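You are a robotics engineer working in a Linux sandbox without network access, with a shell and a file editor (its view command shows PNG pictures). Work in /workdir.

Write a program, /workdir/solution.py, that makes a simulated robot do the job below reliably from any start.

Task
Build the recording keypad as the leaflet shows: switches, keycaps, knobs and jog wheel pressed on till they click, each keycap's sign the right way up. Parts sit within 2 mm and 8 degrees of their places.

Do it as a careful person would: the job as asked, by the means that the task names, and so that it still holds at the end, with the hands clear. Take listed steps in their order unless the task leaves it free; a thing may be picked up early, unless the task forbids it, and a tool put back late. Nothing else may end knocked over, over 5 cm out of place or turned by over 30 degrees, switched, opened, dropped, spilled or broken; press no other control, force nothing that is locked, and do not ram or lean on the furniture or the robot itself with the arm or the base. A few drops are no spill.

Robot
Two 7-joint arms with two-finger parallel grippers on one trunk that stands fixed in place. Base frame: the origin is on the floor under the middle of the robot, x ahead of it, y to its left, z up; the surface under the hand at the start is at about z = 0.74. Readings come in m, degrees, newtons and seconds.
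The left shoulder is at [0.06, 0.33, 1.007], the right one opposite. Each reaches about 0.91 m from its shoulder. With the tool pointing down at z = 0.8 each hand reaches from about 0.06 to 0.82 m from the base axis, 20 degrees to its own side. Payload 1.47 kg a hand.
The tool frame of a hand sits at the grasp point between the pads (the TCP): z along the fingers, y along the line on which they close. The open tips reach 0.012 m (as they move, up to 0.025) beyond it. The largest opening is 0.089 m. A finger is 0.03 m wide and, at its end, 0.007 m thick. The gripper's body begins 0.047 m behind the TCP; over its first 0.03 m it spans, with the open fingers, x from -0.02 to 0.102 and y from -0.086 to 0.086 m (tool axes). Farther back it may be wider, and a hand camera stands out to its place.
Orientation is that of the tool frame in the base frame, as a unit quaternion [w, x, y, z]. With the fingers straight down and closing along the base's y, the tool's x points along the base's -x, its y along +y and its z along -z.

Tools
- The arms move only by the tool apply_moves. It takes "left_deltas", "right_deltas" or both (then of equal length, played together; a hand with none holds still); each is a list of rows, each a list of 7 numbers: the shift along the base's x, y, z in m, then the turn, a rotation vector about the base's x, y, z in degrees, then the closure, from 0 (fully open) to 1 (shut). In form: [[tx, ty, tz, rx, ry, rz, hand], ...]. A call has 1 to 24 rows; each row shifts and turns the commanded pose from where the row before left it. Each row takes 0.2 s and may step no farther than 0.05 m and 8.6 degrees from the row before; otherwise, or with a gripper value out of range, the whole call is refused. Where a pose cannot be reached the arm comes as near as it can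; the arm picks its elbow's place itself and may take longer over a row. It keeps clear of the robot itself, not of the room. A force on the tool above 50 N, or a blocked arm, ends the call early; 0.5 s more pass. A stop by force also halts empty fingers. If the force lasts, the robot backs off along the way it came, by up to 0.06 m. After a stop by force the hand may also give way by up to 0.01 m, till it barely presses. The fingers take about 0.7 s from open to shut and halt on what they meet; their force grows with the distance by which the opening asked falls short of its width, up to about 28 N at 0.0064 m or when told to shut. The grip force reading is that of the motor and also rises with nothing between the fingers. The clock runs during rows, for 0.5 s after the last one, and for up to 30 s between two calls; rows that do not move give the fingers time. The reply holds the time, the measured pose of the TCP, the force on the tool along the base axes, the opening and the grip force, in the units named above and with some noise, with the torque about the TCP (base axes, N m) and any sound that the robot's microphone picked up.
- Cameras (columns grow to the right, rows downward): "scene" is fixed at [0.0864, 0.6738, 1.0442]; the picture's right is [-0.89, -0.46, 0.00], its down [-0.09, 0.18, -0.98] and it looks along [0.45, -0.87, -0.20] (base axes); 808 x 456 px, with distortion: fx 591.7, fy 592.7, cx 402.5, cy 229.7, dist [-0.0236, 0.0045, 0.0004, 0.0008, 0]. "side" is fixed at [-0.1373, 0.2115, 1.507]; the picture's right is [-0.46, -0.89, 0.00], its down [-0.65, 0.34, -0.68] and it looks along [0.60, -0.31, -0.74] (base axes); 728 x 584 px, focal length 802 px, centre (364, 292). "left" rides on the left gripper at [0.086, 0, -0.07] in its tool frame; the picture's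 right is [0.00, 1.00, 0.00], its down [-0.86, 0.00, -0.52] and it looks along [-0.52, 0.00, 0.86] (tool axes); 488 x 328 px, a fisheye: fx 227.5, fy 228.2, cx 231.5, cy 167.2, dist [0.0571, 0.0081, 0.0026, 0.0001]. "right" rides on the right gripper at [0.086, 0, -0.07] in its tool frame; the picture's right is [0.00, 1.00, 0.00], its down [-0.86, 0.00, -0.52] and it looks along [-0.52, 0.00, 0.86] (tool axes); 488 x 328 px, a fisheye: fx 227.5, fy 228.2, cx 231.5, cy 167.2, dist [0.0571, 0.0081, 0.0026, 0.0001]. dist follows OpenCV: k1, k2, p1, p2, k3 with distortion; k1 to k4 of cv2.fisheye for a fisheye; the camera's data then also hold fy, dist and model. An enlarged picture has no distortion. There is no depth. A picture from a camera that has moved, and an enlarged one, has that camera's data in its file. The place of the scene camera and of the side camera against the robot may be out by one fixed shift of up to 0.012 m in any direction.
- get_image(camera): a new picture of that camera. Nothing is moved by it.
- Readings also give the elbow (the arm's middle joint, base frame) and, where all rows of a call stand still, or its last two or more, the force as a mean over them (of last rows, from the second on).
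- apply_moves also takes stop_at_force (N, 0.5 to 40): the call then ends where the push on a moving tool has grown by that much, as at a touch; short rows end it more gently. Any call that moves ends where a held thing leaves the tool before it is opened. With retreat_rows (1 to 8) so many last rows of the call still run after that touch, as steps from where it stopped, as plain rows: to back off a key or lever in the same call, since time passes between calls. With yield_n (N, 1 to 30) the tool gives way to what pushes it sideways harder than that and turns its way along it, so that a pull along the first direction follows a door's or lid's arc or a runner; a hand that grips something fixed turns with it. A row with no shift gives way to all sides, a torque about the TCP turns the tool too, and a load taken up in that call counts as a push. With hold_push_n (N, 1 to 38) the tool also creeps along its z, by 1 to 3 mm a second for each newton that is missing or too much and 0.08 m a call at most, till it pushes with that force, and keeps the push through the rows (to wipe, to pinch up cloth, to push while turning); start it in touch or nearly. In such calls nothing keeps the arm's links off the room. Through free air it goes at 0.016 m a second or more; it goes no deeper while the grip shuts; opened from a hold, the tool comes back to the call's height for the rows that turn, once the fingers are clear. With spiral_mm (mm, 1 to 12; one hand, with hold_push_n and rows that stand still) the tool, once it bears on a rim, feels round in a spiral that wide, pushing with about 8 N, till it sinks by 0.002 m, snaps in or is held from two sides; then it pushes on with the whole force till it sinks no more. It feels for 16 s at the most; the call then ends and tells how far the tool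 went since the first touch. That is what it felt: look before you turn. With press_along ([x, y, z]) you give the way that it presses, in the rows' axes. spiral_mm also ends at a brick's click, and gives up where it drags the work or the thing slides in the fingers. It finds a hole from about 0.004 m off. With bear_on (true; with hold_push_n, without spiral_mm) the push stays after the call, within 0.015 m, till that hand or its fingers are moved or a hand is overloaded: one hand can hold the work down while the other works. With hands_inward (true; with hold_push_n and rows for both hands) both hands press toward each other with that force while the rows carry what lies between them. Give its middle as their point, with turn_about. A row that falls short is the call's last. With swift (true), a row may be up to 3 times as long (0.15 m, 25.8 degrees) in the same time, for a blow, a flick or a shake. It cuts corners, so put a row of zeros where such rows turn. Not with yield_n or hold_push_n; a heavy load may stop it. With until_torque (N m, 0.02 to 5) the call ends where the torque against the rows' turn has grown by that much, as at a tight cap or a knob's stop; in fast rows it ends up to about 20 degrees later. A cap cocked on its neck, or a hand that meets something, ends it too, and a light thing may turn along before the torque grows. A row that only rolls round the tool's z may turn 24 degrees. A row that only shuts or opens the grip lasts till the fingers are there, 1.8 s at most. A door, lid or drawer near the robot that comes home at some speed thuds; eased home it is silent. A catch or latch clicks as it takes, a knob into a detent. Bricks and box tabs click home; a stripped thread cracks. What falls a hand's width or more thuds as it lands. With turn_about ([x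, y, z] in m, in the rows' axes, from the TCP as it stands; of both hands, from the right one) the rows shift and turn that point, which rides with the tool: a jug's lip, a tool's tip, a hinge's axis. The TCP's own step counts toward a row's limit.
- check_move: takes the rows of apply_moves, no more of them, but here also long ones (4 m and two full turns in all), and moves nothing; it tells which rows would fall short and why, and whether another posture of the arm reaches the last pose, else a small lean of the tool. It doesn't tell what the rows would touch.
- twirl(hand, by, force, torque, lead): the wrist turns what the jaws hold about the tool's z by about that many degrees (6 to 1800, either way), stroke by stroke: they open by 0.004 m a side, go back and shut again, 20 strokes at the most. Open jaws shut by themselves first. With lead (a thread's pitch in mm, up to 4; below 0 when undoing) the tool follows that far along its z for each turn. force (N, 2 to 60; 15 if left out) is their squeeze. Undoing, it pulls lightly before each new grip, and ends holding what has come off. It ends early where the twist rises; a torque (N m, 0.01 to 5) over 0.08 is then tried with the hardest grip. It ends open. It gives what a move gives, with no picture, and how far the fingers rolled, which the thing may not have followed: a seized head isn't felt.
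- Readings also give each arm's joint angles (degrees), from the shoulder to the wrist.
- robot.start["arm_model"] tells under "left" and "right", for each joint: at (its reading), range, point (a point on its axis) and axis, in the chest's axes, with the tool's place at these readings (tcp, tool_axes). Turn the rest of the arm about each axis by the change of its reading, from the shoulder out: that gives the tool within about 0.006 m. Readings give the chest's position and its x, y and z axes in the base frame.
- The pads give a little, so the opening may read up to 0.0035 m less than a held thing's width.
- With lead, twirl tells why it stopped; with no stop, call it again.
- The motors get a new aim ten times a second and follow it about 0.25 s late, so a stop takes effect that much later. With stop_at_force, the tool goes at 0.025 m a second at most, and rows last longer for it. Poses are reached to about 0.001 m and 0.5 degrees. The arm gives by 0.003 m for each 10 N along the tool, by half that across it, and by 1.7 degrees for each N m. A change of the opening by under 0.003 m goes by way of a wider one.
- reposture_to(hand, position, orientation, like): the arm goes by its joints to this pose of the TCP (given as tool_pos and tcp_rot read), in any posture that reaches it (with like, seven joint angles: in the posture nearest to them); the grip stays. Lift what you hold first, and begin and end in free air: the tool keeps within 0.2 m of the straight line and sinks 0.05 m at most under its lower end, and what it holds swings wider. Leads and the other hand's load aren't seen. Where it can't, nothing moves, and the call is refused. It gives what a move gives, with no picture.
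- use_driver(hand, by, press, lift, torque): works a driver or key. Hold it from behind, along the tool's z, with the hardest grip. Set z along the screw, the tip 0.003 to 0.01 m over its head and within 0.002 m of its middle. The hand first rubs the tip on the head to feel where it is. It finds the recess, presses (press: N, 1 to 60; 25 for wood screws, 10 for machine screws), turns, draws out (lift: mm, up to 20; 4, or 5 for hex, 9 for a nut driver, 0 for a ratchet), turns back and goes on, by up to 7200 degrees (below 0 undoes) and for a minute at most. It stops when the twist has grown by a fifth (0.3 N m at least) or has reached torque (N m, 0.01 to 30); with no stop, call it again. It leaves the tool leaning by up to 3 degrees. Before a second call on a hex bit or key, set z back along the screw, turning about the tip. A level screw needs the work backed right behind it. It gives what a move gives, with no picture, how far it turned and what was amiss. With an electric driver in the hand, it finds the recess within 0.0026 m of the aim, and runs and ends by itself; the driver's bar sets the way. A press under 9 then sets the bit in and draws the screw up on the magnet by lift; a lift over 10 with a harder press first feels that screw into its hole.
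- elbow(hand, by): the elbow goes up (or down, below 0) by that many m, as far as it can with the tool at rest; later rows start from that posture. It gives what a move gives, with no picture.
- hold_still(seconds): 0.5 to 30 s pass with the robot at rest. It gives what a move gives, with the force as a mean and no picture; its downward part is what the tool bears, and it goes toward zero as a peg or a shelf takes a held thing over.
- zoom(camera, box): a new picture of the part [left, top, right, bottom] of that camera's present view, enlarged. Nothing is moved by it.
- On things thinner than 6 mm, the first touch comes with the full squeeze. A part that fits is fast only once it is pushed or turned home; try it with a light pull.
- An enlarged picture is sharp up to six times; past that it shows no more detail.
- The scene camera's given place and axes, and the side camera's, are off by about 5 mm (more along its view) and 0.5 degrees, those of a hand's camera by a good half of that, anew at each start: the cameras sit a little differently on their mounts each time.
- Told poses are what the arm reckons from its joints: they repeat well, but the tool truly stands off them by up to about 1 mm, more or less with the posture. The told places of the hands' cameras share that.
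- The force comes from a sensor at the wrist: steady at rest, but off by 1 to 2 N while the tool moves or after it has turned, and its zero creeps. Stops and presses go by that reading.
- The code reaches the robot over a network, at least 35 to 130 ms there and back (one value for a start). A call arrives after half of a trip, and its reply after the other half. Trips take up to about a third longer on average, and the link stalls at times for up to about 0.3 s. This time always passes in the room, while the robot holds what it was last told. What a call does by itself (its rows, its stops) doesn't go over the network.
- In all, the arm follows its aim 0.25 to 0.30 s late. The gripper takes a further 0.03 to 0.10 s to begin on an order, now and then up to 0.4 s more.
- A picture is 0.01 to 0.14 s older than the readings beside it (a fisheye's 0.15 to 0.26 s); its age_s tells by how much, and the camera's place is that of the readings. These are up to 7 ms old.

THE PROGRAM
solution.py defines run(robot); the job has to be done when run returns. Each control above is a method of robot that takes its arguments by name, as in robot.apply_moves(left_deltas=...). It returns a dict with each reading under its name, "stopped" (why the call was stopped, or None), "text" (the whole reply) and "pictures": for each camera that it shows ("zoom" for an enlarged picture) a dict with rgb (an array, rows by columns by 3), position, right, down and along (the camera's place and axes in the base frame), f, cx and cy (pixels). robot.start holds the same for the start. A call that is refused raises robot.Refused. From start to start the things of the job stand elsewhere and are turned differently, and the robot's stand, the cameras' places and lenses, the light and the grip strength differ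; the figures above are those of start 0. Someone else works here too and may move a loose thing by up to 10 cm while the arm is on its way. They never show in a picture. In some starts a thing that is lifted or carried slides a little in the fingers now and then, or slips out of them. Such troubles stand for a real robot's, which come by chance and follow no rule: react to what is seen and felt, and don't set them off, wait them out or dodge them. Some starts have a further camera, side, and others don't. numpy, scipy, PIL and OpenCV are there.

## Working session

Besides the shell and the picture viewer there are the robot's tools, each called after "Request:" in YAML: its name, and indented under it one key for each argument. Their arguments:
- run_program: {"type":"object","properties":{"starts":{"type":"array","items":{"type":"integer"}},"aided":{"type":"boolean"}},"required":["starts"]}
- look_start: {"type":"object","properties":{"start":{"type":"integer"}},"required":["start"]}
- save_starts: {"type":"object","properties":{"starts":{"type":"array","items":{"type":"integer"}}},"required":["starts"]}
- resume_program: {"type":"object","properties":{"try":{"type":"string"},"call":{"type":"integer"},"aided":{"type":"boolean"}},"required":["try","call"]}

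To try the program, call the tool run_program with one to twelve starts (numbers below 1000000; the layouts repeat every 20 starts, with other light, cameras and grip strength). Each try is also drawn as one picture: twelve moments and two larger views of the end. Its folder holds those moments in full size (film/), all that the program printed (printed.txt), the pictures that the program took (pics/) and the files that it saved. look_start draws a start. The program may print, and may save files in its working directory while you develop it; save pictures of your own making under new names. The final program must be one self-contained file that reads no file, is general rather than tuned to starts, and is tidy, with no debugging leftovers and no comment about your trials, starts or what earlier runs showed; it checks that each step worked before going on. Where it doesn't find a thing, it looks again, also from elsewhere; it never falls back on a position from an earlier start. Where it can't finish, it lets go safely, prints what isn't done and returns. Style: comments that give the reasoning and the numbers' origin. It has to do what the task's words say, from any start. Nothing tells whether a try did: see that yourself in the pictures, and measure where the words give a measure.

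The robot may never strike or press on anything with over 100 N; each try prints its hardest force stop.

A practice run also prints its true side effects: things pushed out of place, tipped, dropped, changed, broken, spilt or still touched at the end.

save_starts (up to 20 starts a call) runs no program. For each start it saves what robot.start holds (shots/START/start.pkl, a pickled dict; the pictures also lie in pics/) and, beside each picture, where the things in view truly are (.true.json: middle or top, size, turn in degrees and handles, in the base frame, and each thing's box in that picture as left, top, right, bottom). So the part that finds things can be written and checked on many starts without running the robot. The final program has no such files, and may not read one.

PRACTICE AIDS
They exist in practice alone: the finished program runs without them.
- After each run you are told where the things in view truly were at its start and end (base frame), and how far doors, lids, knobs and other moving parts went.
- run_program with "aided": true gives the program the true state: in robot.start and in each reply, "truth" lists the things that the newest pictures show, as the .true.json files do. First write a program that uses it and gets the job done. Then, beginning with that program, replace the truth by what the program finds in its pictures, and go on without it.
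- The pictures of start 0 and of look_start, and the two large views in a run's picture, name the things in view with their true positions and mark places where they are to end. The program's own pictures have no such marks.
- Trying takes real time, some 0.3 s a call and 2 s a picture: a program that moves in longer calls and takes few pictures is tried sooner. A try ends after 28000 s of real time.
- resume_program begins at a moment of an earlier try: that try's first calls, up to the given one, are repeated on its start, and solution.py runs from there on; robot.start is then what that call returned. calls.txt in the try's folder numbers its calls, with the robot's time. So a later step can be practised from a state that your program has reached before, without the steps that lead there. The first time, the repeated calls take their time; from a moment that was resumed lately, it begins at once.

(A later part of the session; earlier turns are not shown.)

```bash
cd /workdir; cat dev/p6_job.py
```

```text
from p5_plan import *  # DEV
def note(*a): pass  # DEV

# ---------------------------------------------------------------------------
# The job
# ---------------------------------------------------------------------------

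CLEAR = TABLE + 57      # fingers this high are well above the finished keypad's 41 mm
# A fit to a picture that shows nothing of what was sought may also break down in the arithmetic.
SETBACKS = Trouble, ValueError, cv2.error


class Job:
    def __init__(self, robot):
        self.table = Table()
        self.arms = [Arm(robot, 'right'), Arm(robot, 'left')]
        self.surveys = 0
        self.swept = []                 # where parts lay that were pushed; one that is still there is wedged
        self.in_doubt = True            # whether the table has to be looked over before the next move

    # -- Getting about ------------------------------------------------------

    def travel(self, arm, target):
        """Bring hand and load over target, by the lowest, straightest way that clears everything."""
        for other in self.arms:
            if other is not arm:
                self.park(other)
        arm.parked = False
        points = arm.outside()
        # A load goes just over what lies below: if it slips, it has little to fall and does not bounce far.
        clearance = 7 if arm.load and self.table.unaccounted() < 2 else 25
        # A loose part may have been put where the table was bare.
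        heights = ndimage.maximum_filter(self.table.heights(), 5).clip(TABLE + SWITCH.height) + clearance

        def rises(poses):
            swept = np.einsum('nij,kj->nki', poses[:, :3, :3], points) + poses[:, None, :3, 3]
            return (heights[cells(swept)] - swept[..., 2]).max(1).clip(0)

        end, ways = raised(target, rises(target[None])[0]), []
        for via_x in None, 420, 330:        # a bend toward the robot leads round the leaflets
            via = [pose((via_x, *(arm.tool + end)[1:3, 3] / 2), arm.tool[:3, :3])] if via_x else []
            poses = np.array(arm.route(via + [end], 10))
            levels = ndimage.maximum_filter1d(poses[:, 2, 3] + rises(poses), 7)     # 30 mm early and late
            cramped = np.sum(np.linalg.norm(poses[:, :2, 3] - arm.shoulder[:2], axis=1) < 240)
            poses[:, 2, 3] = levels
            ways.append((len(poses) + 10 * cramped + abs(np.diff(levels)).sum() / 10, poses))
        poses = min(ways, key=lambda way: way[0])[1]
        if end[2, 3] > target[2, 3] + 65: note('note stay', round(end[2, 3] - target[2, 3]))  # DEV
        # The arm cuts corners, so it waits a row after rising. Pictures are up to
        # 0.26 s old, so two rows at rest come before any is taken.
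        arm.go(*poses[[0, 0]], *poses[3:-1:3], poses[-1], end, end, end)

    def park(self, arm):
        """High beside the table, out of the other arm's way, with the elbow up again."""
        if not arm.parked:
            arm.move(raised(arm.tool, max(0, 1050 - arm.position[2])))
            arm.reposture(tool_pose((300, arm.sign * 520, 1070), -arm.sign * 70))
            arm.parked = True

    # -- Looking ------------------------------------------------------------

    def survey_views(self):
        """Pictures of the whole table. Each survey stands a little elsewhere, to see past things."""
        x, aside = ((500, 0), (440, 60), (560, -50))[self.surveys % 3]
        self.surveys += 1
        views = []
        for arm in self.arms:
            for other in self.arms:
                self.park(other)
            arm.parked = False
            own = []
            for y in 466, 276, 86:
                # The camera looks outward; the two boxes cover all that the fingers leave free.
                arm.move(*[tool_pose((x, arm.sign * (y + aside), 1050), -arm.sign * 90)] * 3)
                own += [arm.zoom(box) for box in ((85, 10, 240, 175), (223, 10, 378, 175))]
            arm.wood = wood_colour(own)
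            views += own
        return views

    def survey(self):
        views = self.survey_views()
        if not self.table.find_case(views):
            raise Trouble('the case was not found')
        self.table.map_ground(views)
        for arm in self.arms[::-1]:
            if not arm.calibrated:
                self.table.map_clutter()
                self.calibrate(arm)
                self.table.find_case(views)
                self.table.map_ground(views)
        self.table.find_parts(views)
        self.table.map_clutter()
        self.in_doubt = False
        note('survey', self.table.case[:3, 3], round(heading(self.table.case[:3, 0]), 1), ' '.join(f"{p.kind.name[:6]}:{p.score:.2f}@{p.middle[0]:.0f},{p.middle[1]:.0f}" + ('' if p.upright else f'/T{tilt_of(p.frame):.0f}') for p in self.table.parts))  # DEV

    def calibrate(self, arm):
        """Find how the camera really sits on the hand, from the case seen at four turns of the wrist."""
        centre = apply(self.table.case, [-35, -10, 0])
        over, outward = arm.within_reach(centre, 300, 660), centre - arm.shoulder
        shape, sights = self.table.case_shape(), []
        for twist, height in (-135, 100), (-45, 150), (45, 100), (135, 130):
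            self.travel(arm, tool_pose(over + height * UP, heading(outward) + arm.sign * twist))
            view = arm.look(centre, 70)
            score, frame = self.table.fit_case(view, self.table.case, 20)
            if score > CASE_SURE:
                points, *edges = view.match(shape.at(frame), 2)
                sights.append((view, apply(inverse(frame), points), *edges))

        def misses(guess):
            mount = arm.told_mount @ pose(guess[:3], turn(guess[3:6]))
            case = level_pose(guess[6], guess[7], 0) @ self.table.case @ level_pose(0, 0, 0, guess[8])
            # Priors: the mount is good to 5 mm and 0.4 degrees, each told pose to 0.25 mm and 0.05.
            slips = guess[9:].reshape(-1, 6)
            result = [guess[:3] / 5, guess[3:6] / 0.4, (slips / np.repeat([0.25, 0.05], 3)).ravel()]
            for (view, points, found, across, weight), slip in zip(sights, slips):
                camera = view.tool @ pose(slip[:3], turn(slip[3:])) @ mount
                result.append(((view.project(apply(case, points), camera) - found) * across).sum(1) * weight)
            return np.concatenate(result)

        if len(sights) < 3:
            raise Trouble('the case was not found from close by')
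        best = least_squares(misses, np.zeros(9 + 6 * len(sights)), loss='soft_l1').x
        note('mount', arm.side, len(sights), best[:9], abs(best[9:]).max().round(2))  # DEV
        if abs(best[9:]).max() > 1.5:
            raise Trouble('the views of the case do not agree')
        arm.mount, arm.calibrated = arm.told_mount @ pose(best[:3], turn(best[3:6])), True

    def inspect(self, arm, part, yaw):
        """Look at a loose part from close above, if need be from two sides, and put its frame right."""
        kind, table = part.kind, self.table
        arm.set_gap(opening_for(part))
        over = arm.within_reach(part.middle)[:2]
        for swivel in 0, -90 * np.sign(arm.twist(tool_pose((*over, 0), yaw))):
            self.travel(arm, tool_pose((*over, CLEAR + 33), yaw + swivel))
            view = arm.look(part.middle, 0.6 * kind.width + 20)
            cover = fingers(arm.gap).at(view.tool) + table.case_shape().at(table.case)
            floors, propped = table.floors(part.middle), False
            score, frame = locate(view, kind, part.middle, kind.tilts, floors, 14, cover)
            if score < CERTAIN and floors != [TABLE] or score < SURE:
                floors = np.arange(min(floors) - 3, max(floors) + 20, 10)       # from in a hole to on the keys
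                other_score, other = locate(view, kind, part.middle, LEANING, floors, 14, cover)
                note('examine', round(float(score), 2), round(float(other_score), 2), None if frame is None else round(tilt_of(frame)), None if other is None else round(tilt_of(other)))  # DEV
                if other_score - 0.04 > score:          # with so many freedoms, it has to fit better
                    score, frame, propped = other_score - 0.04, other, tilt_of(other) > 10
            note('inspect', kind.name, round(float(score), 2), None if frame is None else (apply(frame, kind.middle).round(1), round(heading(frame[:3, 0])), round(tilt_of(frame))), 'propped' * bool(propped))  # DEV
            # Nothing foreign lies on the case, so what the surveys keep finding there is taken on less.
            insisted = table.doubts(kind, part.middle) > 1 and table.off_case(part.middle) < 0
            if score > (0.35 if insisted else SURE) and table.has_room(Part(kind, frame)):
                part.frame, part.score, part.propped = frame if propped else kind.squared(frame), score, propped
                return
        self.table.parts.remove(part)
        self.table.doubted.append((kind, part.middle))
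        raise Trouble(f'the {kind.name} is not where it was seen')

    def check_hold(self, arm):
        """See how the load sits in the hand, and tell if it was made out.

        The pads fix all but a slide and a turn in their own plane.
        """
        kind, held = arm.load.kind, arm.load.frame
        view = arm.look(apply(arm.tool @ held, kind.middle), 0.6 * kind.width + 9)
        cover = fingers(arm.gap).at(view.tool)
        shape = (kind.shape if tilt_of(view.tool @ held) < UPRIGHT else kind.body).at(pose(-kind.middle))
        middle = held @ pose(kind.middle)
        # From the camera, a slide along the fingers looks like one across them, but for 1 % in size
        # for each mm. So it has to fit clearly better, as has a turn: each try bears a handicap.
        tries = [((x, 0, 0), 0, (2, 0.2, 0.3, 0.3, 1, 0.4), 0.01 * abs(x)) for x in (0, -1.5, 1.5)]
        tries += [((0, 0, z), pitch, (4, 0.2, 4, 1, 6 if pitch else 1.5, 0.4), 0.08 + 0.002 * abs(pitch))
                  for z in (0, -1.5, 1.5, -3, 3, 6) for pitch in (0, -12, 12, -25, 25)]
        fits = []
        for slide, pitch, spread, handicap in tries:
            frame = view.tool @ pose(middle[:3, 3] + slide, turn(0, pitch, 0) @ middle[:3, :3])
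            frame = view.fit(shape, frame, np.array(spread), 2.0, cover, view.tool[:3, :3])
            # Only edges count, as colours fade between the fingers.
            fits.append((view.agreement(shape.at(frame), cover) - handicap, frame))
        score, frame = max(fits, key=lambda fit: fit[0])
        change = inverse(view.tool) @ frame  # DEV
        note('hold', round(float(score), 2), (change[:3, 3] - middle[:3, 3]).round(1), rotation_vector(change[:3, :3] @ middle[:3, :3].T).round(1), 'gap', round(arm.gap, 1))  # DEV
        if score > LIKELY:
            arm.load.frame = inverse(view.tool) @ frame @ pose(-kind.middle)
        return score > LIKELY

    def sight_case(self, arm, slot):
        """The case's frame as this arm sees it from where it is, the view, and what blocks it."""
        view = arm.look(apply(self.table.case, slot.frame[:3, 3]), 65)
        load = arm.load.kind.body.at(arm.load.frame) if arm.load else Shape()
        cover = (fingers(arm.gap) + load).at(view.tool)
        score, frame = self.table.fit_case(view, self.table.case, 0, cover)
        if score < 0.55:        # a fit that has caught only some of the edges scores up to 0.45
            # So near, the keys look alike one place aside. The search keeps to a third of their pitch.
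            score, frame = max((score, frame), self.table.fit_case(view, self.table.case, KEY_PITCH / 3, cover),
                               key=lambda fit: fit[0])
        note('case', round(score, 2), frame[:3, 3].round(1), round(heading(frame[:3, 0]), 1))  # DEV
        if score < CASE_SURE:
            raise Trouble('the case is not where it was')
        self.table.case = level_pose(*frame[:2, 3], PLATE, heading(frame[:3, 0]))
        return raised(self.table.case, frame[2, 3] - PLATE), view, cover

    def confirm(self, arm, slot):
        """See the slot's part within 1 mm and 4 degrees of its seat, from this side or another."""
        for swivel in 0, -90 * np.sign(arm.twist(arm.tool)):
            if swivel:
                self.travel(arm, tool_pose(arm.position, tool_yaw(arm.tool) + swivel))
            case, view, cover = self.sight_case(arm, slot)
            for other in self.table.slots:
                if other.filled and other is not slot:
                    cover += other.kind.body.at(case @ other.frame)
            cover += CASE_BODY.at(case)
            seat, spread = case @ slot.frame, np.array([1, 1, 0.3, 0, 0, 3 * bool(slot.kind.period)])
            frame = view.fit(slot.kind.shape, seat, spread, 1.0, cover)
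            score, off = merit(view, slot.kind, frame, cover), inverse(seat) @ frame
            note('home', slot.kind.name, round(float(score), 2), off[:3, 3].round(1), round(heading(off[:3, 0]), 1))  # DEV
            if score > LIKELY and np.linalg.norm(off[:3, 3]) < 1 and abs(heading(off[:3, 0])) < 4:
                return True
        return False

    def recheck(self):
        """Look at each seated part that is in doubt. One that has popped off is to be put on again."""
        for slot in self.table.in_sight():
            if not slot.confirmed:
                place = apply(self.table.case, slot.frame[:3, 3])
                arm = min(self.arms, key=lambda arm: np.linalg.norm(place - arm.shoulder))
                self.travel(arm, tool_pose((*arm.within_reach(place, 300)[:2], CLEAR + 25),
                                           heading(place - arm.shoulder)))
                slot.confirmed = self.confirm(arm, slot)
                if not slot.confirmed and sum(arm.clicks for arm in self.arms) < len(self.table.seated()):
                    slot.filled, self.in_doubt = False, True

    # -- Handling -----------------------------------------------------------

    def pick_up(self, plan, part):
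        arm, kind = plan.arm, part.kind
        arm.set_gap(opening_for(part))
        self.travel(arm, plan.pick)
        arm.descend(plan.pick)
        arm.grip(0)
        note('grip', round(arm.gap, 1), (arm.position - plan.pick[:3, 3]).round(1), arm.joints.round().astype(int))  # DEV
        if not kind.width - PAD_GIVE < arm.gap < opening_for(part) - 3:
            raise Trouble(f'the fingers did not close on the {kind.name}')
        self.table.parts.remove(part)
        # The pads centre the part between them; along them it stays where it stood.
        held = plan.held.copy()
        held[[0, 2], 3] = (inverse(arm.tool) @ plan.pick @ plan.held)[[0, 2], 3]
        arm.load = Part(kind, held)

    def let_go(self, arm):
        """Take any push or pull off, open a little, and rise clear."""
        # The arm gives by 1 mm for 2.5 to 4.5 N, and a part that is lifted by 1.5 mm pops out again.
        for _ in range(2):
            if abs(arm.force[2]) > 4:
                arm.move(raised(arm.tool, arm.force[2] / 6))
        if arm.closure == 1:
            arm.grip(min(arm.gap + SLACK, FULL_GAP))
        arm.load = None
        arm.move(*[raised(arm.tool, max(0, CLEAR - lowest(arm.tool, arm.outside())))] * 3)

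    def set_down(self, arm, goal):
        """Put the load on the table at goal."""
        kind = arm.load.kind
        self.travel(arm, goal @ inverse(arm.load.frame))
        self.check_hold(arm)
        put, middle = goal @ inverse(arm.load.frame), arm.load.middle
        lean = np.clip(lean_of(put), LEAN_LOW - 2, LEAN_HIGH + 2)
        put = tool_pose(apply(put, middle), tool_yaw(put), lean) @ pose(-middle)
        put = raised(put, TABLE - lowest(put, arm.outside()))
        arm.descend(raised(put, 15))
        if arm.move(raised(put, 4), step=3, stop_at_force=3):       # a part that has shifted touches early
            arm.move(raised(put, -2), step=1, stop_at_force=1.5)
        note('down', (arm.position - put[:3, 3]).round(1), round(lean), arm.force, bool(arm.stopped))  # DEV
        self.table.parts.append(Part(kind, put @ arm.load.frame))
        self.let_go(arm)

    def seat(self, arm, slot, goal):
        """Press the load into its slot till it clicks."""
        kind = slot.kind
        on_case = inverse(self.table.case) @ goal
        for _ in range(3):
            self.travel(arm, raised(self.table.case @ on_case @ inverse(arm.load.frame), kind.stroke + 16))
            if not self.check_hold(arm):
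                raise Trouble(f'the {kind.name} is not in the fingers as expected')
            case, _, _ = self.sight_case(arm, slot)
            put = case @ on_case @ inverse(arm.load.frame)
            if (lowest(put, hand_points(arm.gap)) < case[2, 3] + 0.5 or abs(arm.load.middle[0]) > 5.5
                    or tilt_of(put) < 172):
                raise Trouble(f'the {kind.name} has slid too far in the fingers')
            foot, place = arm.load.frame[:3, 3], (case @ on_case)[:3, 3]
            arm.descend(raised(put, kind.stroke + 10))
            arm.aim(foot, place, kind.stroke + np.array([6, 4, 2.5, 1.5]))
            off = apply(arm.tool, foot) - place  # DEV
            put = raised(arm.tool, place[2] - apply(arm.tool, foot)[2])
            clicks = arm.clicks
            # It clicks at about 3 N, and from 17 N on it slides in the fingers. The last 6 N come
            # without the guard, for after a stop the arm backs off and may pull the part out again.
            if arm.move(put, step=2.5, stop_at_force=9):
                arm.move(raised(arm.tool, -2.5))
            note('press', arm.clicks > clicks, off[:2].round(1), (apply(arm.tool, foot) - place).round(1), arm.force, bool(arm.stopped))  # DEV
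            if arm.clicks == clicks and arm.position[2] - put[2, 3] < 2:
                arm.move(raised(arm.tool, np.clip(arm.force[2] - 13, -12, 0) / 3), step=1)         # up to 13 N
                note('press more', arm.clicks > clicks, (arm.position - put[:3, 3]).round(1), arm.force, bool(arm.stopped))  # DEV
            if arm.clicks == clicks and 1 < arm.position[2] - put[2, 3] < kind.stroke + 2:
                arm.play([np.zeros(6)], hold_push_n=12, spiral_mm=2.5)      # it has caught on a rim
                note('press more spiral', arm.clicks > clicks, (apply(arm.tool, foot) - place).round(1), arm.force, arm.stopped[28:70] if arm.stopped else '')  # DEV
            if arm.clicks > clicks:
                self.let_go(arm)
                if arm.clicks == clicks:
                    raise Trouble(f'the {kind.name} has popped out again')
                slot.filled = True
                return
            arm.move(raised(arm.tool, kind.stroke + 12), step=5)
        raise Trouble(f'the {kind.name} does not go in')

    def sweep(self, arm, part):
        """Slide a part that lies between the rows along its lane, out onto the open plate. False if it cannot."""
        case = self.table.case
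        x, y, _ = apply(inverse(case), part.middle)
        lane = min(LANES, key=lambda lane: abs(lane - y))
        if abs(lane - y) > 14 or x > 25 or near(part.middle, self.swept, 4):
            return False
        self.swept.append(part.middle)
        if part.propped or not (part.upright or part.kind.period):
            # What leans or rolls is pushed from behind. Any lower, the fingers' ribs would rub the keycaps.
            way, height, options = [(x - 32, lane), (9, lane)], 8, {'stop_at_force': 3}
        else:
            # Pushed, a square part turns and catches on a key. So it is drawn by its top, first to the lane's middle.
            way = [(x, (lane + y) / 2)] * 5 + [(along, lane + (lane - y) / 2) for along in (x, 33)]
            height, options = part.corners[:, 2].max() - PLATE + 2, {'hold_push_n': 4}
        yaw = min(heading(case[:3, 0]) + np.array([0, 180]), key=lambda a: abs(arm.twist(tool_pose(part.middle, a))))
        tools = [tool_pose(apply(case, (*point, height + finger_length(1))), yaw) for point in way]
        arm.grip(1)
        self.travel(arm, tools[0])
        arm.descend(tools[0])
        arm.move(*tools, step=7, **options)
        note('note sweep', np.round([x, y], 1), apply(inverse(case), arm.position).round(1), arm.force, options, arm.stopped)  # DEV
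        self.table.parts.remove(part)
        self.recover()
        return True

    def advance(self, slot, parts):
        """Bring the handiest of the parts into the slot, or one move nearer to it."""
        def plan_for(part):
            plan = Planner(self.table, self.arms, part, slot).best(part.frame)
            if plan.arm is None:
                raise Trouble(f'there is no room to handle the {part.kind.name}')
            return plan

        def awkwardness(part):
            return Planner(self.table, self.arms, part, slot).direct(part.frame, [part.middle]).cost

        # One that has fallen on the case is in the way of the others, so it comes first.
        likely = [part for part in parts if part.score > LIKELY]
        part = min([part for part in likely if self.table.off_case(part.middle) < 0]
                   or [part for part in likely if part.upright] or parts, key=awkwardness)
        plan = plan_for(part)
        for _ in range(2):      # the arm that takes the part has to have seen it itself
            arm = plan.arm
            self.inspect(arm, part, tool_yaw(plan.pick))
            plan = plan_for(part)
            if plan.arm is arm:
                break
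        note('plan', plan.arm.side, round(plan.cost, 1), 'seat' if plan.seating else 'move', plan.pick[:3, 3].round(), 'tw', round(plan.arm.twist(plan.pick)), 'lean', round(lean_of(plan.pick)), plan.goal[:3, 3].round(), round(plan.arm.twist(plan.goal @ inverse(plan.held))), apply(plan.held, part.kind.middle).round(1))  # DEV
        if self.table.off_case(part.middle) < 0:
            for other in self.table.slots:      # fingers at work among the seated parts may disturb them
                other.confirmed = False
            if plan.cost > HEMMED_IN and self.sweep(plan.arm, part):
                return
        self.pick_up(plan, part)
        if plan.seating:
            try:
                self.seat(plan.arm, slot, plan.goal)
            except Trouble:     # this part, or one that was dropped earlier, may now be in the slot
                self.table.parts.append(Part(slot.kind, raised(plan.goal, slot.kind.stroke)))
                raise
            slot.confirmed = self.confirm(plan.arm, slot)
        elif part.propped:      # how it has settled between the pads is not known, so it goes to the table first
            plan.arm.move(plan.goal @ inverse(plan.arm.load.frame), step=2, stop_at_force=8)
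            self.put_aside(plan.arm)
        else:
            self.set_down(plan.arm, plan.goal)

    def put_aside(self, arm):
        """Set the load down on a free spot, upright if the hand can lean that far."""
        kind, frame = arm.load.kind, arm.tool @ arm.load.frame
        tilt = 0 if tilt_of(frame) < -LEAN_LOW else min(kind.tilts, key=lambda t: abs(t - tilt_of(frame)))
        planner = Planner(self.table, [arm], Part(kind, frame))
        goals = planner.placings(kind.retilted(frame, tilt), 30)
        if goals:
            self.set_down(arm, planner.cheapest(frame, [arm.load.frame], goals).goal)

    def recover(self):
        """Leave the hands empty and clear. What went wrong may have moved things, so all is in doubt."""
        self.in_doubt = True
        for arm in self.arms:
            for _ in range(3):
                with contextlib.suppress(*SETBACKS):
                    if arm.load:
                        self.put_aside(arm)
            if not arm.parked:
                self.let_go(arm)

    def look_over(self):
        """Survey the table, from all three standpoints if need be."""
        for _ in range(3):
            try:
                return self.survey()
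            except SETBACKS as trouble:
                note('TROUBLE', trouble)  # DEV
                self.recover()
                last_trouble = trouble
        raise last_trouble

    def fill(self, slot):
        """Work on one slot till it is filled, or till three surveys in a row show nothing for it."""
        vain_surveys = 0
        for _ in range(12):
            if self.in_doubt:
                self.look_over()
            parts = [part for part in self.table.parts if part.kind is slot.kind]
            vain_surveys = 0 if parts else vain_surveys + 1
            self.in_doubt = not parts
            try:
                if parts:
                    self.advance(slot, parts)
            except SETBACKS as trouble:
                print(f'{slot.kind.name}: {trouble}')
                note('TROUBLE', trouble)  # DEV
                self.recover()
            if slot.filled or vain_surveys > 3:
                return

    def build(self):
        """Go through the leaflet's steps. After each, all slots so far that are not filled get another turn."""
        so_far = []
        for step in self.table.steps:
            so_far += step
            for slots in step, so_far:
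                for slot in slots:
                    if not slot.filled and (slot.under is None or slot.under.filled):
                        self.fill(slot)
                try:
                    self.recheck()
                except SETBACKS:
                    self.recover()


def run(robot):
    job = Job(robot)
    try:
        job.build()
    except SETBACKS as trouble:
        print('Stopped early:', trouble)
    job.recover()
    for arm in job.arms:
        job.park(arm)
    # A keycap that is seen home vouches for the switch under it.
    undone = [slot for slot in job.table.slots
              if not slot.filled or (slot in job.table.in_sight() and not slot.confirmed)]
    for slot in undone:
        print(f'Not done: the {slot.kind.name} at {slot.frame[:2, 3]} mm on the case',
              'clicked, but was not seen home.' if slot.filled else 'is not on.')
    if not undone:
        print('All parts clicked and were seen home.')
```

```bash
cd /workdir; cat dev/p0_head.py dev/p1_geometry.py dev/p2_parts.py
```

```text
"""Build the recording keypad as its leaflet shows.

The hand cameras survey the table, and edge models of the case and the parts are
fitted to their pictures. Each part is then looked at from close by, taken, seen
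again in the fingers, and pressed into its slot till the microphone hears it click.
A part that has fallen over, or that the arm at the case cannot take well, is first
stood up or put elsewhere. After any surprise the table is surveyed anew.
"""
import contextlib
import itertools

import cv2
import numpy as np
from scipy import ndimage
from scipy.optimize import least_squares
from scipy.spatial import ConvexHull
from scipy.spatial.transform import Rotation

# ---------------------------------------------------------------------------
# Geometry. Lengths are mm, angles degrees, poses 4 x 4 matrices.
# ---------------------------------------------------------------------------

UP = np.array([0.0, 0.0, 1.0])


def turn(*rotation_vector):
    return Rotation.from_rotvec(np.ravel(rotation_vector), degrees=True).as_matrix()


def rotation_vector(matrix):
    return Rotation.from_matrix(matrix).as_rotvec(degrees=True)


def wrap(angle, period=360.0):
    return (angle + period / 2) % period - period / 2


def heading(vector):
    return np.degrees(np.arctan2(vector[1], vector[0]))


def unit(vectors):
    return vectors / (np.linalg.norm(vectors, axis=-1, keepdims=True) + 1e-12)


def pose(position=(0, 0, 0), rotation=np.eye(3)):
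    result = np.eye(4)
    result[:3, :3], result[:3, 3] = rotation, position
    return result


def level_pose(x, y, z, yaw=0.0):
    return pose((x, y, z), turn(0, 0, yaw))


def inverse(frame):
    return pose(-frame[:3, :3].T @ frame[:3, 3], frame[:3, :3].T)


def apply(frame, points):
    return np.asarray(points, float) @ frame[:3, :3].T + frame[:3, 3]


def raised(frame, height):
    return pose((0, 0, height)) @ frame


def spins(step):
    return [level_pose(0, 0, 0, yaw) for yaw in range(0, 360, step)]


def tilt_of(frame):
    return np.degrees(np.arccos(np.clip(frame[2, 2], -1, 1)))


def lowest(frame, points):
    return apply(frame, points)[:, 2].min()


def grid(*axes):
    return np.array(list(itertools.product(*axes)), float)


def rectangle(length, width, z):
    return np.array([[x * length / 2, y * width / 2, z]
                     for x, y in ((1, 1), (-1, 1), (-1, -1), (1, -1))])


def square(width, z):
    return rectangle(width, width, z)


def circle(diameter, z, corners=32, at=(0, 0)):
    angle = np.arange(corners) * 2 * np.pi / corners
    return np.c_[at[0] + diameter / 2 * np.cos(angle), at[1] + diameter / 2 * np.sin(angle),
                 np.full(corners, z)]


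def points_along(start, end, step):
    count = max(1, round(np.linalg.norm(end - start) / step))
    return start + (np.arange(count)[:, None] + 0.5) / count * (end - start)


class Shape:
    """A thing as a camera sees it: points on its edges, and convex blocks that hide edges.

    Each row of edges holds a point, the edge's direction and the normals of the
    two faces that meet there. A smooth edge shows only where it is the outline.
    """

    def __init__(self, edges=np.zeros((0, 4, 3)), smooth=(), blocks=()):
        self.edges, self.smooth, self.blocks = edges, np.array(smooth, bool), list(blocks)

    def __add__(self, other):
        return Shape(np.r_[self.edges, other.edges], np.r_[self.smooth, other.smooth],
                     self.blocks + other.blocks)

    def at(self, frame):
        edges = self.edges @ frame[:3, :3].T
        edges[:, 0] += frame[:3, 3]
        blocks = [(planes @ inverse(frame), apply(frame, corners), colour)
                  for planes, corners, colour in self.blocks]
        return Shape(edges, self.smooth, blocks)

    @property
    def corners(self):
        return np.concatenate([corners for _, corners, _ in self.blocks])

    def encloses(self, points):
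        """Whether any of the points lies inside a block."""
        return any((points @ planes[:, :3].T + planes[:, 3] < 0).all(1).any() for planes, _, _ in self.blocks)

    def hides(self, points, eye):
        """Whether a block lies on the line from each point to the eye."""
        ray = unit(eye - points)
        start = points + 0.3 * ray          # a point on a block's own surface is not hidden
        hidden = np.zeros(len(points), bool)
        for planes, _, _ in self.blocks:
            slope = ray @ planes[:, :3].T + 1e-9
            crossing = -(start @ planes[:, :3].T + planes[:, 3] + 0.02) / slope
            enters = np.where(slope < 0, crossing, 0).max(1).clip(0)
            hidden |= enters < np.where(slope > 0, crossing, np.inf).min(1)
        return hidden

    def visible_edges(self, eye, cover=None):
        """Points and directions of the edges that show from eye, past the shape cover."""
        facing = np.einsum('nkj,nj->nk', self.edges[:, 2:], eye - self.edges[:, 0]) > 0
        edges = self.edges[np.where(self.smooth, facing[:, 0] != facing[:, 1], facing.any(1))]
        for shape in (self, cover or Shape()):
            edges = edges[~shape.hides(edges[:, 0], eye)]
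        return edges[:, 0], edges[:, 1]


def block(colour, *rings, step=1.5):
    """The convex solid round the given rings of corners."""
    corners = np.concatenate(rings)
    hull = ConvexHull(corners)
    edges, smooth = [], []
    for face, others in enumerate(hull.neighbors):
        for other in others[others > face]:
            normals = hull.equations[[face, other], :3]
            if normals[0] @ normals[1] < 0.9999:
                start, end = corners[np.intersect1d(*hull.simplices[[face, other]])]
                for point in points_along(start, end, step):
                    edges.append([point, unit(end - start), *normals])
                    smooth.append(normals[0] @ normals[1] > np.cos(np.radians(35)))
    planes = np.unique(hull.equations.round(5), axis=0)
    return Shape(np.array(edges), smooth, [(planes, corners, colour)])


def outline(ring, step=1.5):
    """A closed line drawn on a surface that faces up."""
    edges = [[point, unit(end - start), UP, UP] for start, end in zip(ring, np.roll(ring, 1, 0))
             for point in points_along(start, end, step)]
    return Shape(np.array(edges), [False] * len(edges))


# ---------------------------------------------------------------------------
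# Pictures, and fitting shapes to them
# ---------------------------------------------------------------------------

class View:
    """An enlarged, and so undistorted, picture of a hand's camera."""

    def __init__(self, picture, tool, arm):
        self.rgb, self.tool, self.arm = picture['rgb'], tool, arm
        self.focal = picture['f']
        self.centre = np.array([picture['cx'], picture['cy']])
        self.size = np.array(self.rgb.shape[1::-1])
        self.soft = cv2.GaussianBlur(self.rgb.astype(np.float32), (0, 0), 0.8)
        # Most of a picture is plain, so its median slope is the camera's grain.
        self.grain = np.median(np.linalg.norm(np.diff(self.soft[::4], axis=1), axis=2))

    @property
    def camera(self):
        return self.tool @ self.arm.mount

    @property
    def eye(self):
        return self.camera[:3, 3]

    def project(self, points, camera=None):
        local = apply(inverse(self.camera if camera is None else camera), points)
        return self.centre + self.focal * local[..., :2] / local[..., 2:].clip(1)

    def on_level(self, pixels, z):
        """Where the rays through the pixels meet the height z."""
        flat = (np.asarray(pixels, float) - self.centre) / self.focal
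        rays = np.concatenate([flat, np.ones_like(flat[..., :1])], -1) @ self.camera[:3, :3].T
        return self.eye + rays * (z - self.eye[2]) / rays[..., 2:].clip(None, -1e-3)

    def holds(self, pixels, margin=0):
        return ((pixels >= margin) & (pixels <= self.size - 1 - margin)).all(-1)

    def pixels_per_mm(self, point):
        return self.focal / max(apply(inverse(self.camera), point)[2], 1)

    def sample(self, pixels, image=None):
        """Interpolated values of image (the picture if left out) at a 2-D array of pixels."""
        return cv2.remap(self.soft if image is None else image, pixels.astype(np.float32), None,
                         cv2.INTER_LINEAR, borderMode=cv2.BORDER_REPLICATE)

    def edge_pixels(self, points, directions):
        """Where edge points show, and the unit vectors across the edges there."""
        pixels = self.project(points)
        along = unit(self.project(points + 0.1 * directions) - pixels)
        return pixels, along[:, ::-1] * [-1, 1]

    def nearest_edges(self, pixels, across, reach):
        """Offset along across to the likeliest edge within reach pixels, and its weight."""
        steps = np.arange(-np.ceil(reach) - 1, np.ceil(reach) + 1.1, 0.5)
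        line = pixels[:, None] + steps[:, None] * across[:, None]
        aside = across[:, None, ::-1] * [-1, 1]
        left, middle, right = (self.sample(line + k * aside) for k in (-1.5, 0, 1.5))
        profile = (left + middle + right) / 3
        slope = np.linalg.norm(profile[:, 2:] - profile[:, :-2], axis=2)
        before, here, after = slope[:, :-2], slope[:, 1:-1], slope[:, 2:]
        # An edge counts as far as it stands out from the grain and runs the expected way.
        askew = np.linalg.norm(right - left, axis=2)[:, 2:-2]
        contrast = here ** 2 / (here ** 2 + (2.5 * self.grain + 0.5) ** 2 + 0.5 * askew ** 2)
        merit = here ** 0.3 * contrast * (here >= before) * (here > after) / (1 + (steps[2:-2] / reach) ** 2)
        best = np.arange(len(pixels)), merit.argmax(1)
        peak = (before - after) / (2 * (before - 2 * here + after) - 1e-6)
        return steps[2:-2][best[1]] + 0.5 * peak[best].clip(-1, 1), contrast[best] * (merit[best] > 0)

    def match(self, shape, reach, cover=None):
        """Pair the shape's visible edge points with edges of the picture, up to reach pixels off."""
        points, directions = shape.visible_edges(self.eye, cover)
        pixels, across = self.edge_pixels(points, directions)
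        seen = self.holds(pixels, 3)
        if seen.sum() < 8:
            return np.zeros((0, 3)), np.zeros((0, 2)), np.zeros((0, 2)), np.zeros(0)
        offset, weight = self.nearest_edges(pixels[seen], across[seen], reach)
        return points[seen], pixels[seen] + offset[:, None] * across[seen], across[seen], weight

    def agreement(self, shape, cover=None, all_round=False):
        """The share, from 0 to 1, of the shape's edges that lie within 0.3 mm of a real edge.

        With all_round, edges of every direction have to agree, so that one straight line is not enough.
        """
        slack = max(0.8, 0.3 * self.pixels_per_mm(shape.edges[:, 0].mean(0)))
        points, found, across, weight = self.match(shape, 1.5 * slack, cover)
        hits = weight * np.exp(-0.5 * (((self.project(points) - found) * across).sum(1) / slack) ** 2)
        share = float(hits.mean()) if len(hits) else 0.0
        facing = (across @ circle(2, 0, 24)[:12, :2].T) ** 2
        weakest = (hits @ facing / (facing.sum(0) + 4)).min()       # of a real part, 0.87 of the share or more
        return min(share, weakest / 0.87) if all_round else share

    def fit(self, shape, frame, spread, reach=1.5, cover=None, axes=np.eye(3)):
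        """Move the shape from frame till its edges lie on the picture's.

        spread says how far frame may be off, as three shifts and three turns in
        the given axes; 0 holds a freedom fixed. Edges are sought reach mm far.
        """
        def moved(change):
            change = change * spread
            return pose(frame[:3, 3] + axes @ change[:3], turn(axes @ change[3:]) @ frame[:3, :3])

        change, scale = np.zeros(6), self.pixels_per_mm(frame[:3, 3])
        for pixel_reach in np.geomspace(max(reach * scale, 2), max(0.25 * scale, 1.5), 4):
            points, found, across, weight = self.match(shape.at(moved(change)), pixel_reach, cover)
            local = apply(inverse(moved(change)), points)

            def misses(change):
                return ((self.project(apply(moved(change), local)) - found) * across).sum(1)

            slopes = np.transpose([misses(change + 1e-3 * e) - misses(change) for e in np.eye(6)]) * 1e3
            for _ in range(5):
                miss = misses(change)
                # Neighbouring points share their errors, so each counts as good to 0.3 mm only.
                trust = weight ** 2 / (1 + (3 * miss / pixel_reach) ** 2) ** 2 / (0.3 * scale) ** 2
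                normal = slopes.T @ (trust[:, None] * slopes) + np.eye(6)
                change = change - np.linalg.solve(normal, slopes.T @ (trust * miss) + change)
        return moved(change)
from p1_geometry import *  # DEV

# ---------------------------------------------------------------------------
# The kit. Sizes were measured in close pictures and agree with the jaws'
# readings. A part's frame is at the middle of its foot; the case's is at the
# middle of its top plate, with x toward the wheel and y toward the knobs.
# ---------------------------------------------------------------------------

TABLE = 740.0
PLATE = TABLE + 22.0
TRAY_POCKET, TRAY_TOP = TABLE + 5.0, TABLE + 13.3
UPRIGHT = 20                            # a part that tilts less than this is handled as if it stood
LEANING = (0, *range(25, 180, 15))      # the tilts to try for a part that leans on something


def rounded(length, width, radius, z):
    return np.concatenate([circle(2 * radius, z, 12, corner[:2])
                           for corner in rectangle(length - 2 * radius, width - 2 * radius, z)])


BAR = rectangle(9.6, 2.0, 0)[:, :2] - [0, 4.2]
# Outlines of the signs, the right way up as on the leaflet.
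SIGNS = {
    'orange': [[(-1.0, 5.5), (-5.8, 2.1), (-1.0, -1.3), (-1.0, 1.2), (2.1, 1.2), (3.3, 0.1), (3.3, -1.7),
                (2.1, -2.9), (-2.4, -2.9), (-2.4, -4.7), (2.9, -4.7), (5.2, -2.6), (5.2, 1.0), (2.9, 3.0),
                (-1.0, 3.0)]],
    'purple': [[(4.9, 2.2), (-2.1, 5.1), (-3.6, 5.1), (-3.6, -5.4), (-2.1, -5.4), (-2.1, -0.6)]],
    'yellow': [[(-1.2, 5.1), (-4.2, -4.6), (4.2, -4.6), (2.1, 2.2), (0.5, -3.0), (-0.5, -2.7), (1.3, 3.2),
                (1.7, 3.2), (1.2, 5.1)]],
    'white': [[(0.9, 5.1), (-0.6, 5.1), (-0.6, -1.3), (-1.8, -1.1), (-3.2, -1.6), (-4.2, -3.0), (-3.3, -4.5),
               (-1.6, -5.0), (0.1, -4.4), (0.9, -3.2), (0.9, 2.1), (4.8, 2.1)]],
    'blue': [[(-5.4, 0), (0, -3.8), (0, 3.8)], [(-0.3, 0), (4.7, -3.8), (4.7, 3.8)]],
    'black': [square(6.7, 0)[:, :2] + [0, 1.8], BAR],
    'green': [[(4.6, 0), (-3.2, 4.5), (-3.2, -4.5)]],
    'red': [circle(7.3, 0, 16, (0, 1.9))[:, :2], BAR],
}


class Kind:
    """One sort of part.

    width is what the jaws read on it, hold the height above its foot for the
    finger tips, seat the height of its foot over the plate when it is home,
    stroke how far above that it meets the hole's rim, the stem or the shaft,
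    period the turn after which it looks the same (0: round), and tilts those
    at which it can rest on a level surface.
    """

    def __init__(self, name, colour, body, width, hold, seat, stroke, period, tilts, sign=()):
        self.name, self.colour, self.body, self.sign = name, colour, body, sign
        self.width, self.hold, self.seat, self.stroke = width, hold, seat, stroke
        self.period, self.tilts = period, tilts
        self.height = body.corners[:, 2].max()
        self.middle = UP * self.height / 2
        self.diagonal = 2 * np.linalg.norm(body.corners - self.middle, axis=1).max()
        self.shape = sum((outline(np.c_[line, np.full(len(line), self.height)]) for line in sign), body)

    def resting(self, middle, floor, yaw, tilt, roll=0):
        """Its frame when it rests on the height floor, with its middle over the given point."""
        frame = pose((*middle[:2], 0), turn(0, 0, yaw) @ turn(0, tilt, 0) @ turn(0, 0, roll)) @ pose(-self.middle)
        return raised(frame, floor - lowest(frame, self.body.corners))

    def retilted(self, frame, tilt):
        """The frame turned about the part's middle, the shortest way, till it has this tilt."""
        middle, axis = apply(frame, self.middle), unit(np.cross(UP, frame[:3, 2]))
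        return pose(middle, turn(axis * (tilt - tilt_of(frame)))) @ pose(-middle) @ frame

    def squared(self, frame):
        """The frame as the pads will set it: tilted about a level y axis only, or upright if nearly so."""
        yaw = heading(frame[:3, 1]) - 90
        tilt = np.degrees(np.arctan2(frame[:3, 2] @ turn(0, 0, yaw)[:, 0], frame[2, 2]))
        rotation = turn(0, 0, yaw + 180 * (tilt < -UPRIGHT)) @ turn(0, abs(tilt) * (abs(tilt) > UPRIGHT), 0)
        return pose(apply(frame, self.middle), rotation) @ pose(-self.middle)


def keycap(colour):
    body = block(colour, rounded(17.9, 17.9, 1.5, 0), rounded(17.9, 17.9, 1.5, 7.6), rounded(15.7, 15.7, 1.5, 11))
    body += outline(square(6.2, 0)).at(pose(rotation=turn(180, 0, 0)))         # the socket's mouth
    return Kind(colour + ' keycap', colour, body, 17.7, 3.2, 7.7, 3.0, 360, (0, 90, 180), SIGNS[colour])


def knob(name, colour, width, top, height):
    body = block(colour, circle(width, 0), circle(width, height - 1.5), circle(top, height))
    body += outline(circle(8.4, 0, 16)).at(pose(rotation=turn(180, 0, 0)))     # the bore's mouth
    return Kind(name, colour, body, width, 5.0, 0.2, 11.9, 0, (0, 90, 180))


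SWITCH = Kind(
    'switch', 'white',
    block('black', circle(4, 0, 12), circle(4, 2.3, 12))
    + block('black', square(10.8, 2.3), square(13.7, 3.5), square(13.7, 7.8))
    + block('white', square(15.7, 7.8), square(15.7, 8.6))
    + block('white', square(14, 8.6), square(13.9, 14.4), square(12.8, 15.1))
    + block('red', square(6.9, 15), square(6.9, 15.12))
    + block('red', rectangle(4, 1.4, 15.1), rectangle(4, 1.4, 18.5))
    + block('red', rectangle(1.4, 4, 15.1), rectangle(1.4, 4, 18.5)),
    14.1, 10.2, -8.0, 8.0, 90, (0, 98, 77, 41, 142, 180))

CASE_BODY = block('grey', rounded(195.6, 139.6, 5, TABLE - PLATE), rounded(195.6, 139.6, 5, 0), step=4)
KEY_PITCH = 25
LANES = -23.5, 23       # y of the free strips, 27 and 30 mm wide, between the rows of keys and of knobs
HOLE = outline(square(14.14, 0), 2)
SHAFT = block('grey', circle(6, 0, 16), circle(6, 11, 16), circle(4, 12.1, 16))


class Slot:
    """A place on the case: what goes there, what shows while it is empty, and what must be in first."""

    def __init__(self, kind, x, y, bare=Shape(), under=None):
        self.kind, self.bare, self.under = kind, bare.at(pose((x, y, 0))), under
        self.frame = pose((x, y, kind.seat))
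        self.filled = self.confirmed = False       # heard to click home, and seen there afterwards


def leaflet_steps():
    """The slots of each of the leaflet's steps, filled as its picture from above shows."""
    holes = [(x, y) for y in (-1, -46) for x in range(-72, 4, KEY_PITCH)]
    switches = [Slot(SWITCH, x, y, HOLE) for x, y in holes]
    keycaps = [Slot(keycap(colour), x, y, under=switch) for colour, (x, y), switch in zip(SIGNS, holes, switches)]
    knobs = [Slot(knob(colour + ' knob', colour, 17.55, 16.1, 17), x, 47, SHAFT)
             for colour, x in (('gold', -68), ('teal', -26), ('pink', 16))]
    return [switches, keycaps, knobs, [Slot(knob('jog wheel', 'white', 43.9, 42.2, 15.4), 60, -22, SHAFT)]]


# ---------------------------------------------------------------------------
# Telling the parts in a picture
# ---------------------------------------------------------------------------

# Colours as (log red/green, log blue/green), counted from white. Each camera is
# balanced on the table's wood, the one colour that is always in view.
TINTS = {'wood': (0.13, -0.27), 'grey': (-0.08, 0.12), 'white': (0.03, -0.03), 'black': (0.02, -0.03),
         'red': (0.93, -0.1), 'orange': (0.53, -0.73), 'gold': (0.21, -0.77), 'yellow': (0.13, -0.99),
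         'green': (-0.5, -0.46), 'teal': (-1.2, 0.0), 'blue': (-0.32, 0.46), 'purple': (0.33, 0.56),
         'pink': (0.51, 0.14)}


def wood_colour(views):
    pixels = np.concatenate([view.soft[::4, ::4].reshape(-1, 3) for view in views])
    red, green, blue = pixels.T
    return np.median(pixels[(red > 1.25 * blue) & (green > blue) & (green > 60)], axis=0)


def likeness(view, pixels, colour):
    """How well, from 0 to 1, the view shows the named colour at a 2-D array of pixels."""
    def above(values, limit, softness):
        return 0.5 + 0.5 * np.tanh((values - limit) / softness)

    logs = np.log((view.sample(pixels) + 8) / (view.arm.wood + 8))     # 8 keeps dark grain in bounds
    light = logs[..., 1]
    tint = logs[..., ::2] - logs[..., 1:2] + TINTS['wood']
    wanted = np.array(TINTS[colour])
    strength = np.linalg.norm(wanted)
    if strength < 0.2:
        neutral = np.exp(-0.5 * ((tint - wanted) ** 2).sum(-1) / 0.13 ** 2)
        if colour == 'black':
            return np.sqrt(neutral) * above(-light, 0.35, 0.25)
        return neutral * above(light, -0.45 if colour == 'white' else -0.9, 0.25)
    along, across = tint @ wanted / strength, tint @ (wanted[::-1] * [-1, 1]) / strength
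    if colour == 'wood':        # sheen pales the wood and shade deepens it; the carpet is pale and redder
        return (above(along - 2 * across.clip(0), 0.17, 0.02) * above(-along, -0.54, 0.02)
                * above(-abs(across), -0.1, 0.02) * above(light, -1.0, 0.1))
    return np.exp(-0.5 * (np.arctan2(across, along) / 0.25) ** 2) * above(along, 0.62 * strength, 0.1)


def colour_match(view, shape, cover):
    """How well the picture shows each block's colour inside that block's outline."""
    labels = np.zeros(view.rgb.shape[:2], np.uint8)
    blocks = sorted(shape.blocks, key=lambda b: -np.linalg.norm(b[1].mean(0) - view.eye))
    blocks += [b for b in cover.blocks if b[1][:, 2].max() > shape.corners[:, 2].min() + 2]     # not what it is on
    for number, (_, corners, _) in enumerate(blocks, 1):
        cv2.fillConvexPoly(labels, cv2.convexHull(view.project(corners).round().astype(np.int32)), number)
    logs, weights = [0.0], [1e-6]
    for colour in {colour for _, _, colour in shape.blocks}:
        numbers = [number for number, b in enumerate(blocks[:len(shape.blocks)], 1) if b[2] == colour]
        pixels = np.argwhere(np.isin(labels, numbers))[:, ::-1]
        if len(pixels):         # a geometric mean, so that each colour has to be there
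            logs.append(np.log(likeness(view, pixels[None, ::1 + len(pixels) // 2000], colour).mean() + 0.01))
            weights.append(np.sqrt(len(pixels)))
    return np.exp(np.average(logs, weights=weights))


def sign_match(view, kind, frame):
    """Correlation of a keycap's top, taken to be at frame, with its sign."""
    drawn = np.zeros((130, 130), np.uint8)                  # 13 mm square, 10 pixels a mm
    for line in kind.sign:
        cv2.fillPoly(drawn, [np.round(np.array(line)[:, ::-1] * 10 + 64.5).astype(np.int32)], 255)
    steps = (np.arange(130) - 64.5) / 10
    seen = view.sample(view.project(apply(frame, grid(steps, steps, [kind.height])))[None]).sum(-1)
    drawn = cv2.GaussianBlur(drawn, (0, 0), 3)
    dark_sign = kind.colour in ('orange', 'yellow', 'white')
    return np.corrcoef(drawn.ravel(), seen.ravel() * (-1 if dark_sign else 1))[0, 1]


def end_match(view, kind, frame):
    """How well, from 0 to 1, the end of a knob that faces the camera is plain, but for the bore in its foot.

    This tells the wheel from the microphone's mesh head and capsule holder, which have its size and colour.
    """
    sight = apply(inverse(frame), view.eye) - kind.middle
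    if abs(sight[2]) < 0.25 * np.linalg.norm(sight):        # seen too nearly edge on to tell
        return 1.0
    steps = np.linspace(-0.4, 0.4, 21) * kind.width
    points = grid(steps, steps, [kind.height * (sight[2] > 0)]).reshape(21, 21, 3)
    light = np.log(view.sample(view.project(apply(frame, points))).mean(-1) + 8)
    radius = np.linalg.norm(points[..., :2], axis=2)
    # Shade and grain bend a plain face's brightness by up to 0.08 from point to point, a pattern by 0.25.
    rough = abs(ndimage.laplace(light))[(5.5 < radius) & (radius < 0.36 * kind.width)].mean()
    bore_shows = light[radius < 4.5].std() > 0.1
    return min(1.0, 0.1 / rough) * (1.0 if bore_shows == (sight[2] < 0) else 0.6)


def merit(view, kind, frame, cover):
    """How sure it is, from 0 to 1, that a part of this kind is at frame: edges, colour and sign."""
    shape = kind.shape if tilt_of(frame) < UPRIGHT else kind.body
    score = view.agreement(shape.at(frame), cover, all_round=tilt_of(frame) > UPRIGHT)
    score *= min(1.0, 2 * colour_match(view, shape.at(frame), cover))
    if kind.sign:               # without the sign to go by, there is less to be sure of
        score *= np.clip(sign_match(view, kind, frame), 0, 1) ** 2 if shape is kind.shape else 0.7
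    elif not kind.period:
        score *= end_match(view, kind, frame)
    return score


def slide_into_place(view, shape, frames, radius, grain, cover):
    """Shift each frame, level and by up to radius mm, to where the shape's edges fit best.

    The picture is shrunk to about grain mm a pixel and split by edge direction,
    so that all shifts are scored at once. Returns (score, frame), best first.
    """
    middle = apply(frames[0], shape.corners.mean(0))
    scale = view.pixels_per_mm(middle)
    shrink = min(1.0, 1 / (grain * scale))
    extent = (radius + 1.3 * np.linalg.norm(shape.corners - shape.corners.mean(0), axis=1).max()) * scale
    low = (view.project(middle) - extent).clip(0, view.size - 40).astype(int)
    high = (view.project(middle) + extent).clip(low + 40, view.size).astype(int)
    small = cv2.resize(view.soft[low[1]:high[1], low[0]:high[0]], None, fx=shrink, fy=shrink,
                       interpolation=cv2.INTER_AREA)
    by_row, by_column = np.gradient(small, axis=(0, 1))
    slopes = np.array([np.linalg.norm(np.cos(a) * by_column + np.sin(a) * by_row, axis=2)
                       for a in np.arange(12) * np.pi / 12])
    slopes = (slopes - np.roll(slopes, 6, axis=0)).clip(0)
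    # Edges stand out from their surroundings; the saturation keeps strong ones from ruling.
    slopes = slopes / (slopes + 4 + 0.5 * ndimage.uniform_filter(slopes, (1, 5, 5)))
    reach = int(np.ceil(radius * scale * shrink))
    slopes = np.pad(slopes, ((0, 0), (reach, reach), (reach, reach)))
    windows = np.lib.stride_tricks.sliding_window_view(slopes, (2 * reach + 1,) * 2, axis=(1, 2))
    results = []
    for frame in frames:
        pixels, across = view.edge_pixels(*shape.at(frame).visible_edges(view.eye, cover))
        pixels = np.round((pixels - low + 0.5) * shrink - 0.5).astype(int)
        seen = ((pixels >= 0) & (pixels < small.shape[1::-1])).all(1)
        if seen.sum() >= 12:
            column, row = pixels[seen].T
            direction = np.round(np.arctan2(*across[seen].T[::-1]) * 12 / np.pi).astype(int) % 12
            scores = windows[direction, row, column].mean(0)
            best = np.array(np.unravel_index(scores.argmax(), scores.shape))[::-1]
            there = view.on_level(view.project(middle) + (best - reach) / shrink, middle[2])
            results.append((scores.max(), pose(there - middle) @ frame))
    return sorted(results, key=lambda result: -result[0])


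# Merits: from close by a part in a pose that fits scores 0.6 to 0.9, and anything else under 0.45.
CERTAIN, SURE, LIKELY, FAINT = 0.65, 0.48, 0.28, 0.12


def locate(view, kind, point, tilts, floors, radius, cover=Shape()):
    """The best (merit, frame) for a part of this kind resting on one of the floors, around point."""
    best = 0.0, None
    for tilt, floor in itertools.product(tilts, floors):
        period = 360 if tilt % 180 else kind.period if tilt == 0 else min(kind.period, 90)
        shape = (kind.shape if tilt == 0 else kind.body).at(pose(-kind.middle))
        middle = view.on_level(view.project(point), floor + kind.height / 2)
        # Propped on something, a square part may also lie on any corner.
        rolls = range(0, 90, 15) if tilts is LEANING and tilt and kind.period else [0]
        frames = [kind.resting(middle, floor, yaw, tilt, roll) @ pose(kind.middle)
                  for yaw in range(0, max(period, 1), 8 if tilt else 6) for roll in rolls]
        spread = ((3, 3, 4, 8, 8, 6) if tilts is LEANING
                  else (1.5, 1.5, 0.3, 0, 3 * bool(tilt % 180), 5 * bool(period)))
        for _, frame in slide_into_place(view, shape, frames, radius, 0.5, cover)[:3]:
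            for _ in range(2 if tilts is LEANING else 1):
                frame = view.fit(shape, frame, np.array(spread), 1.0, cover, turn(0, 0, heading(frame[:3, 1]) - 90))
            # A few edges fit anywhere, so a part that would be mostly hidden counts for less.
            shown, whole = (len(shape.at(frame).visible_edges(view.eye, hiding)[0]) for hiding in (cover, None))
            frame = frame @ pose(-kind.middle)
            score = merit(view, kind, frame, cover) * min(1.0, 2 * shown / whole)
            best = max(best, (score, frame), key=lambda result: result[0])
        if best[0] > CERTAIN and tilts is not LEANING:
            break
    return best
```

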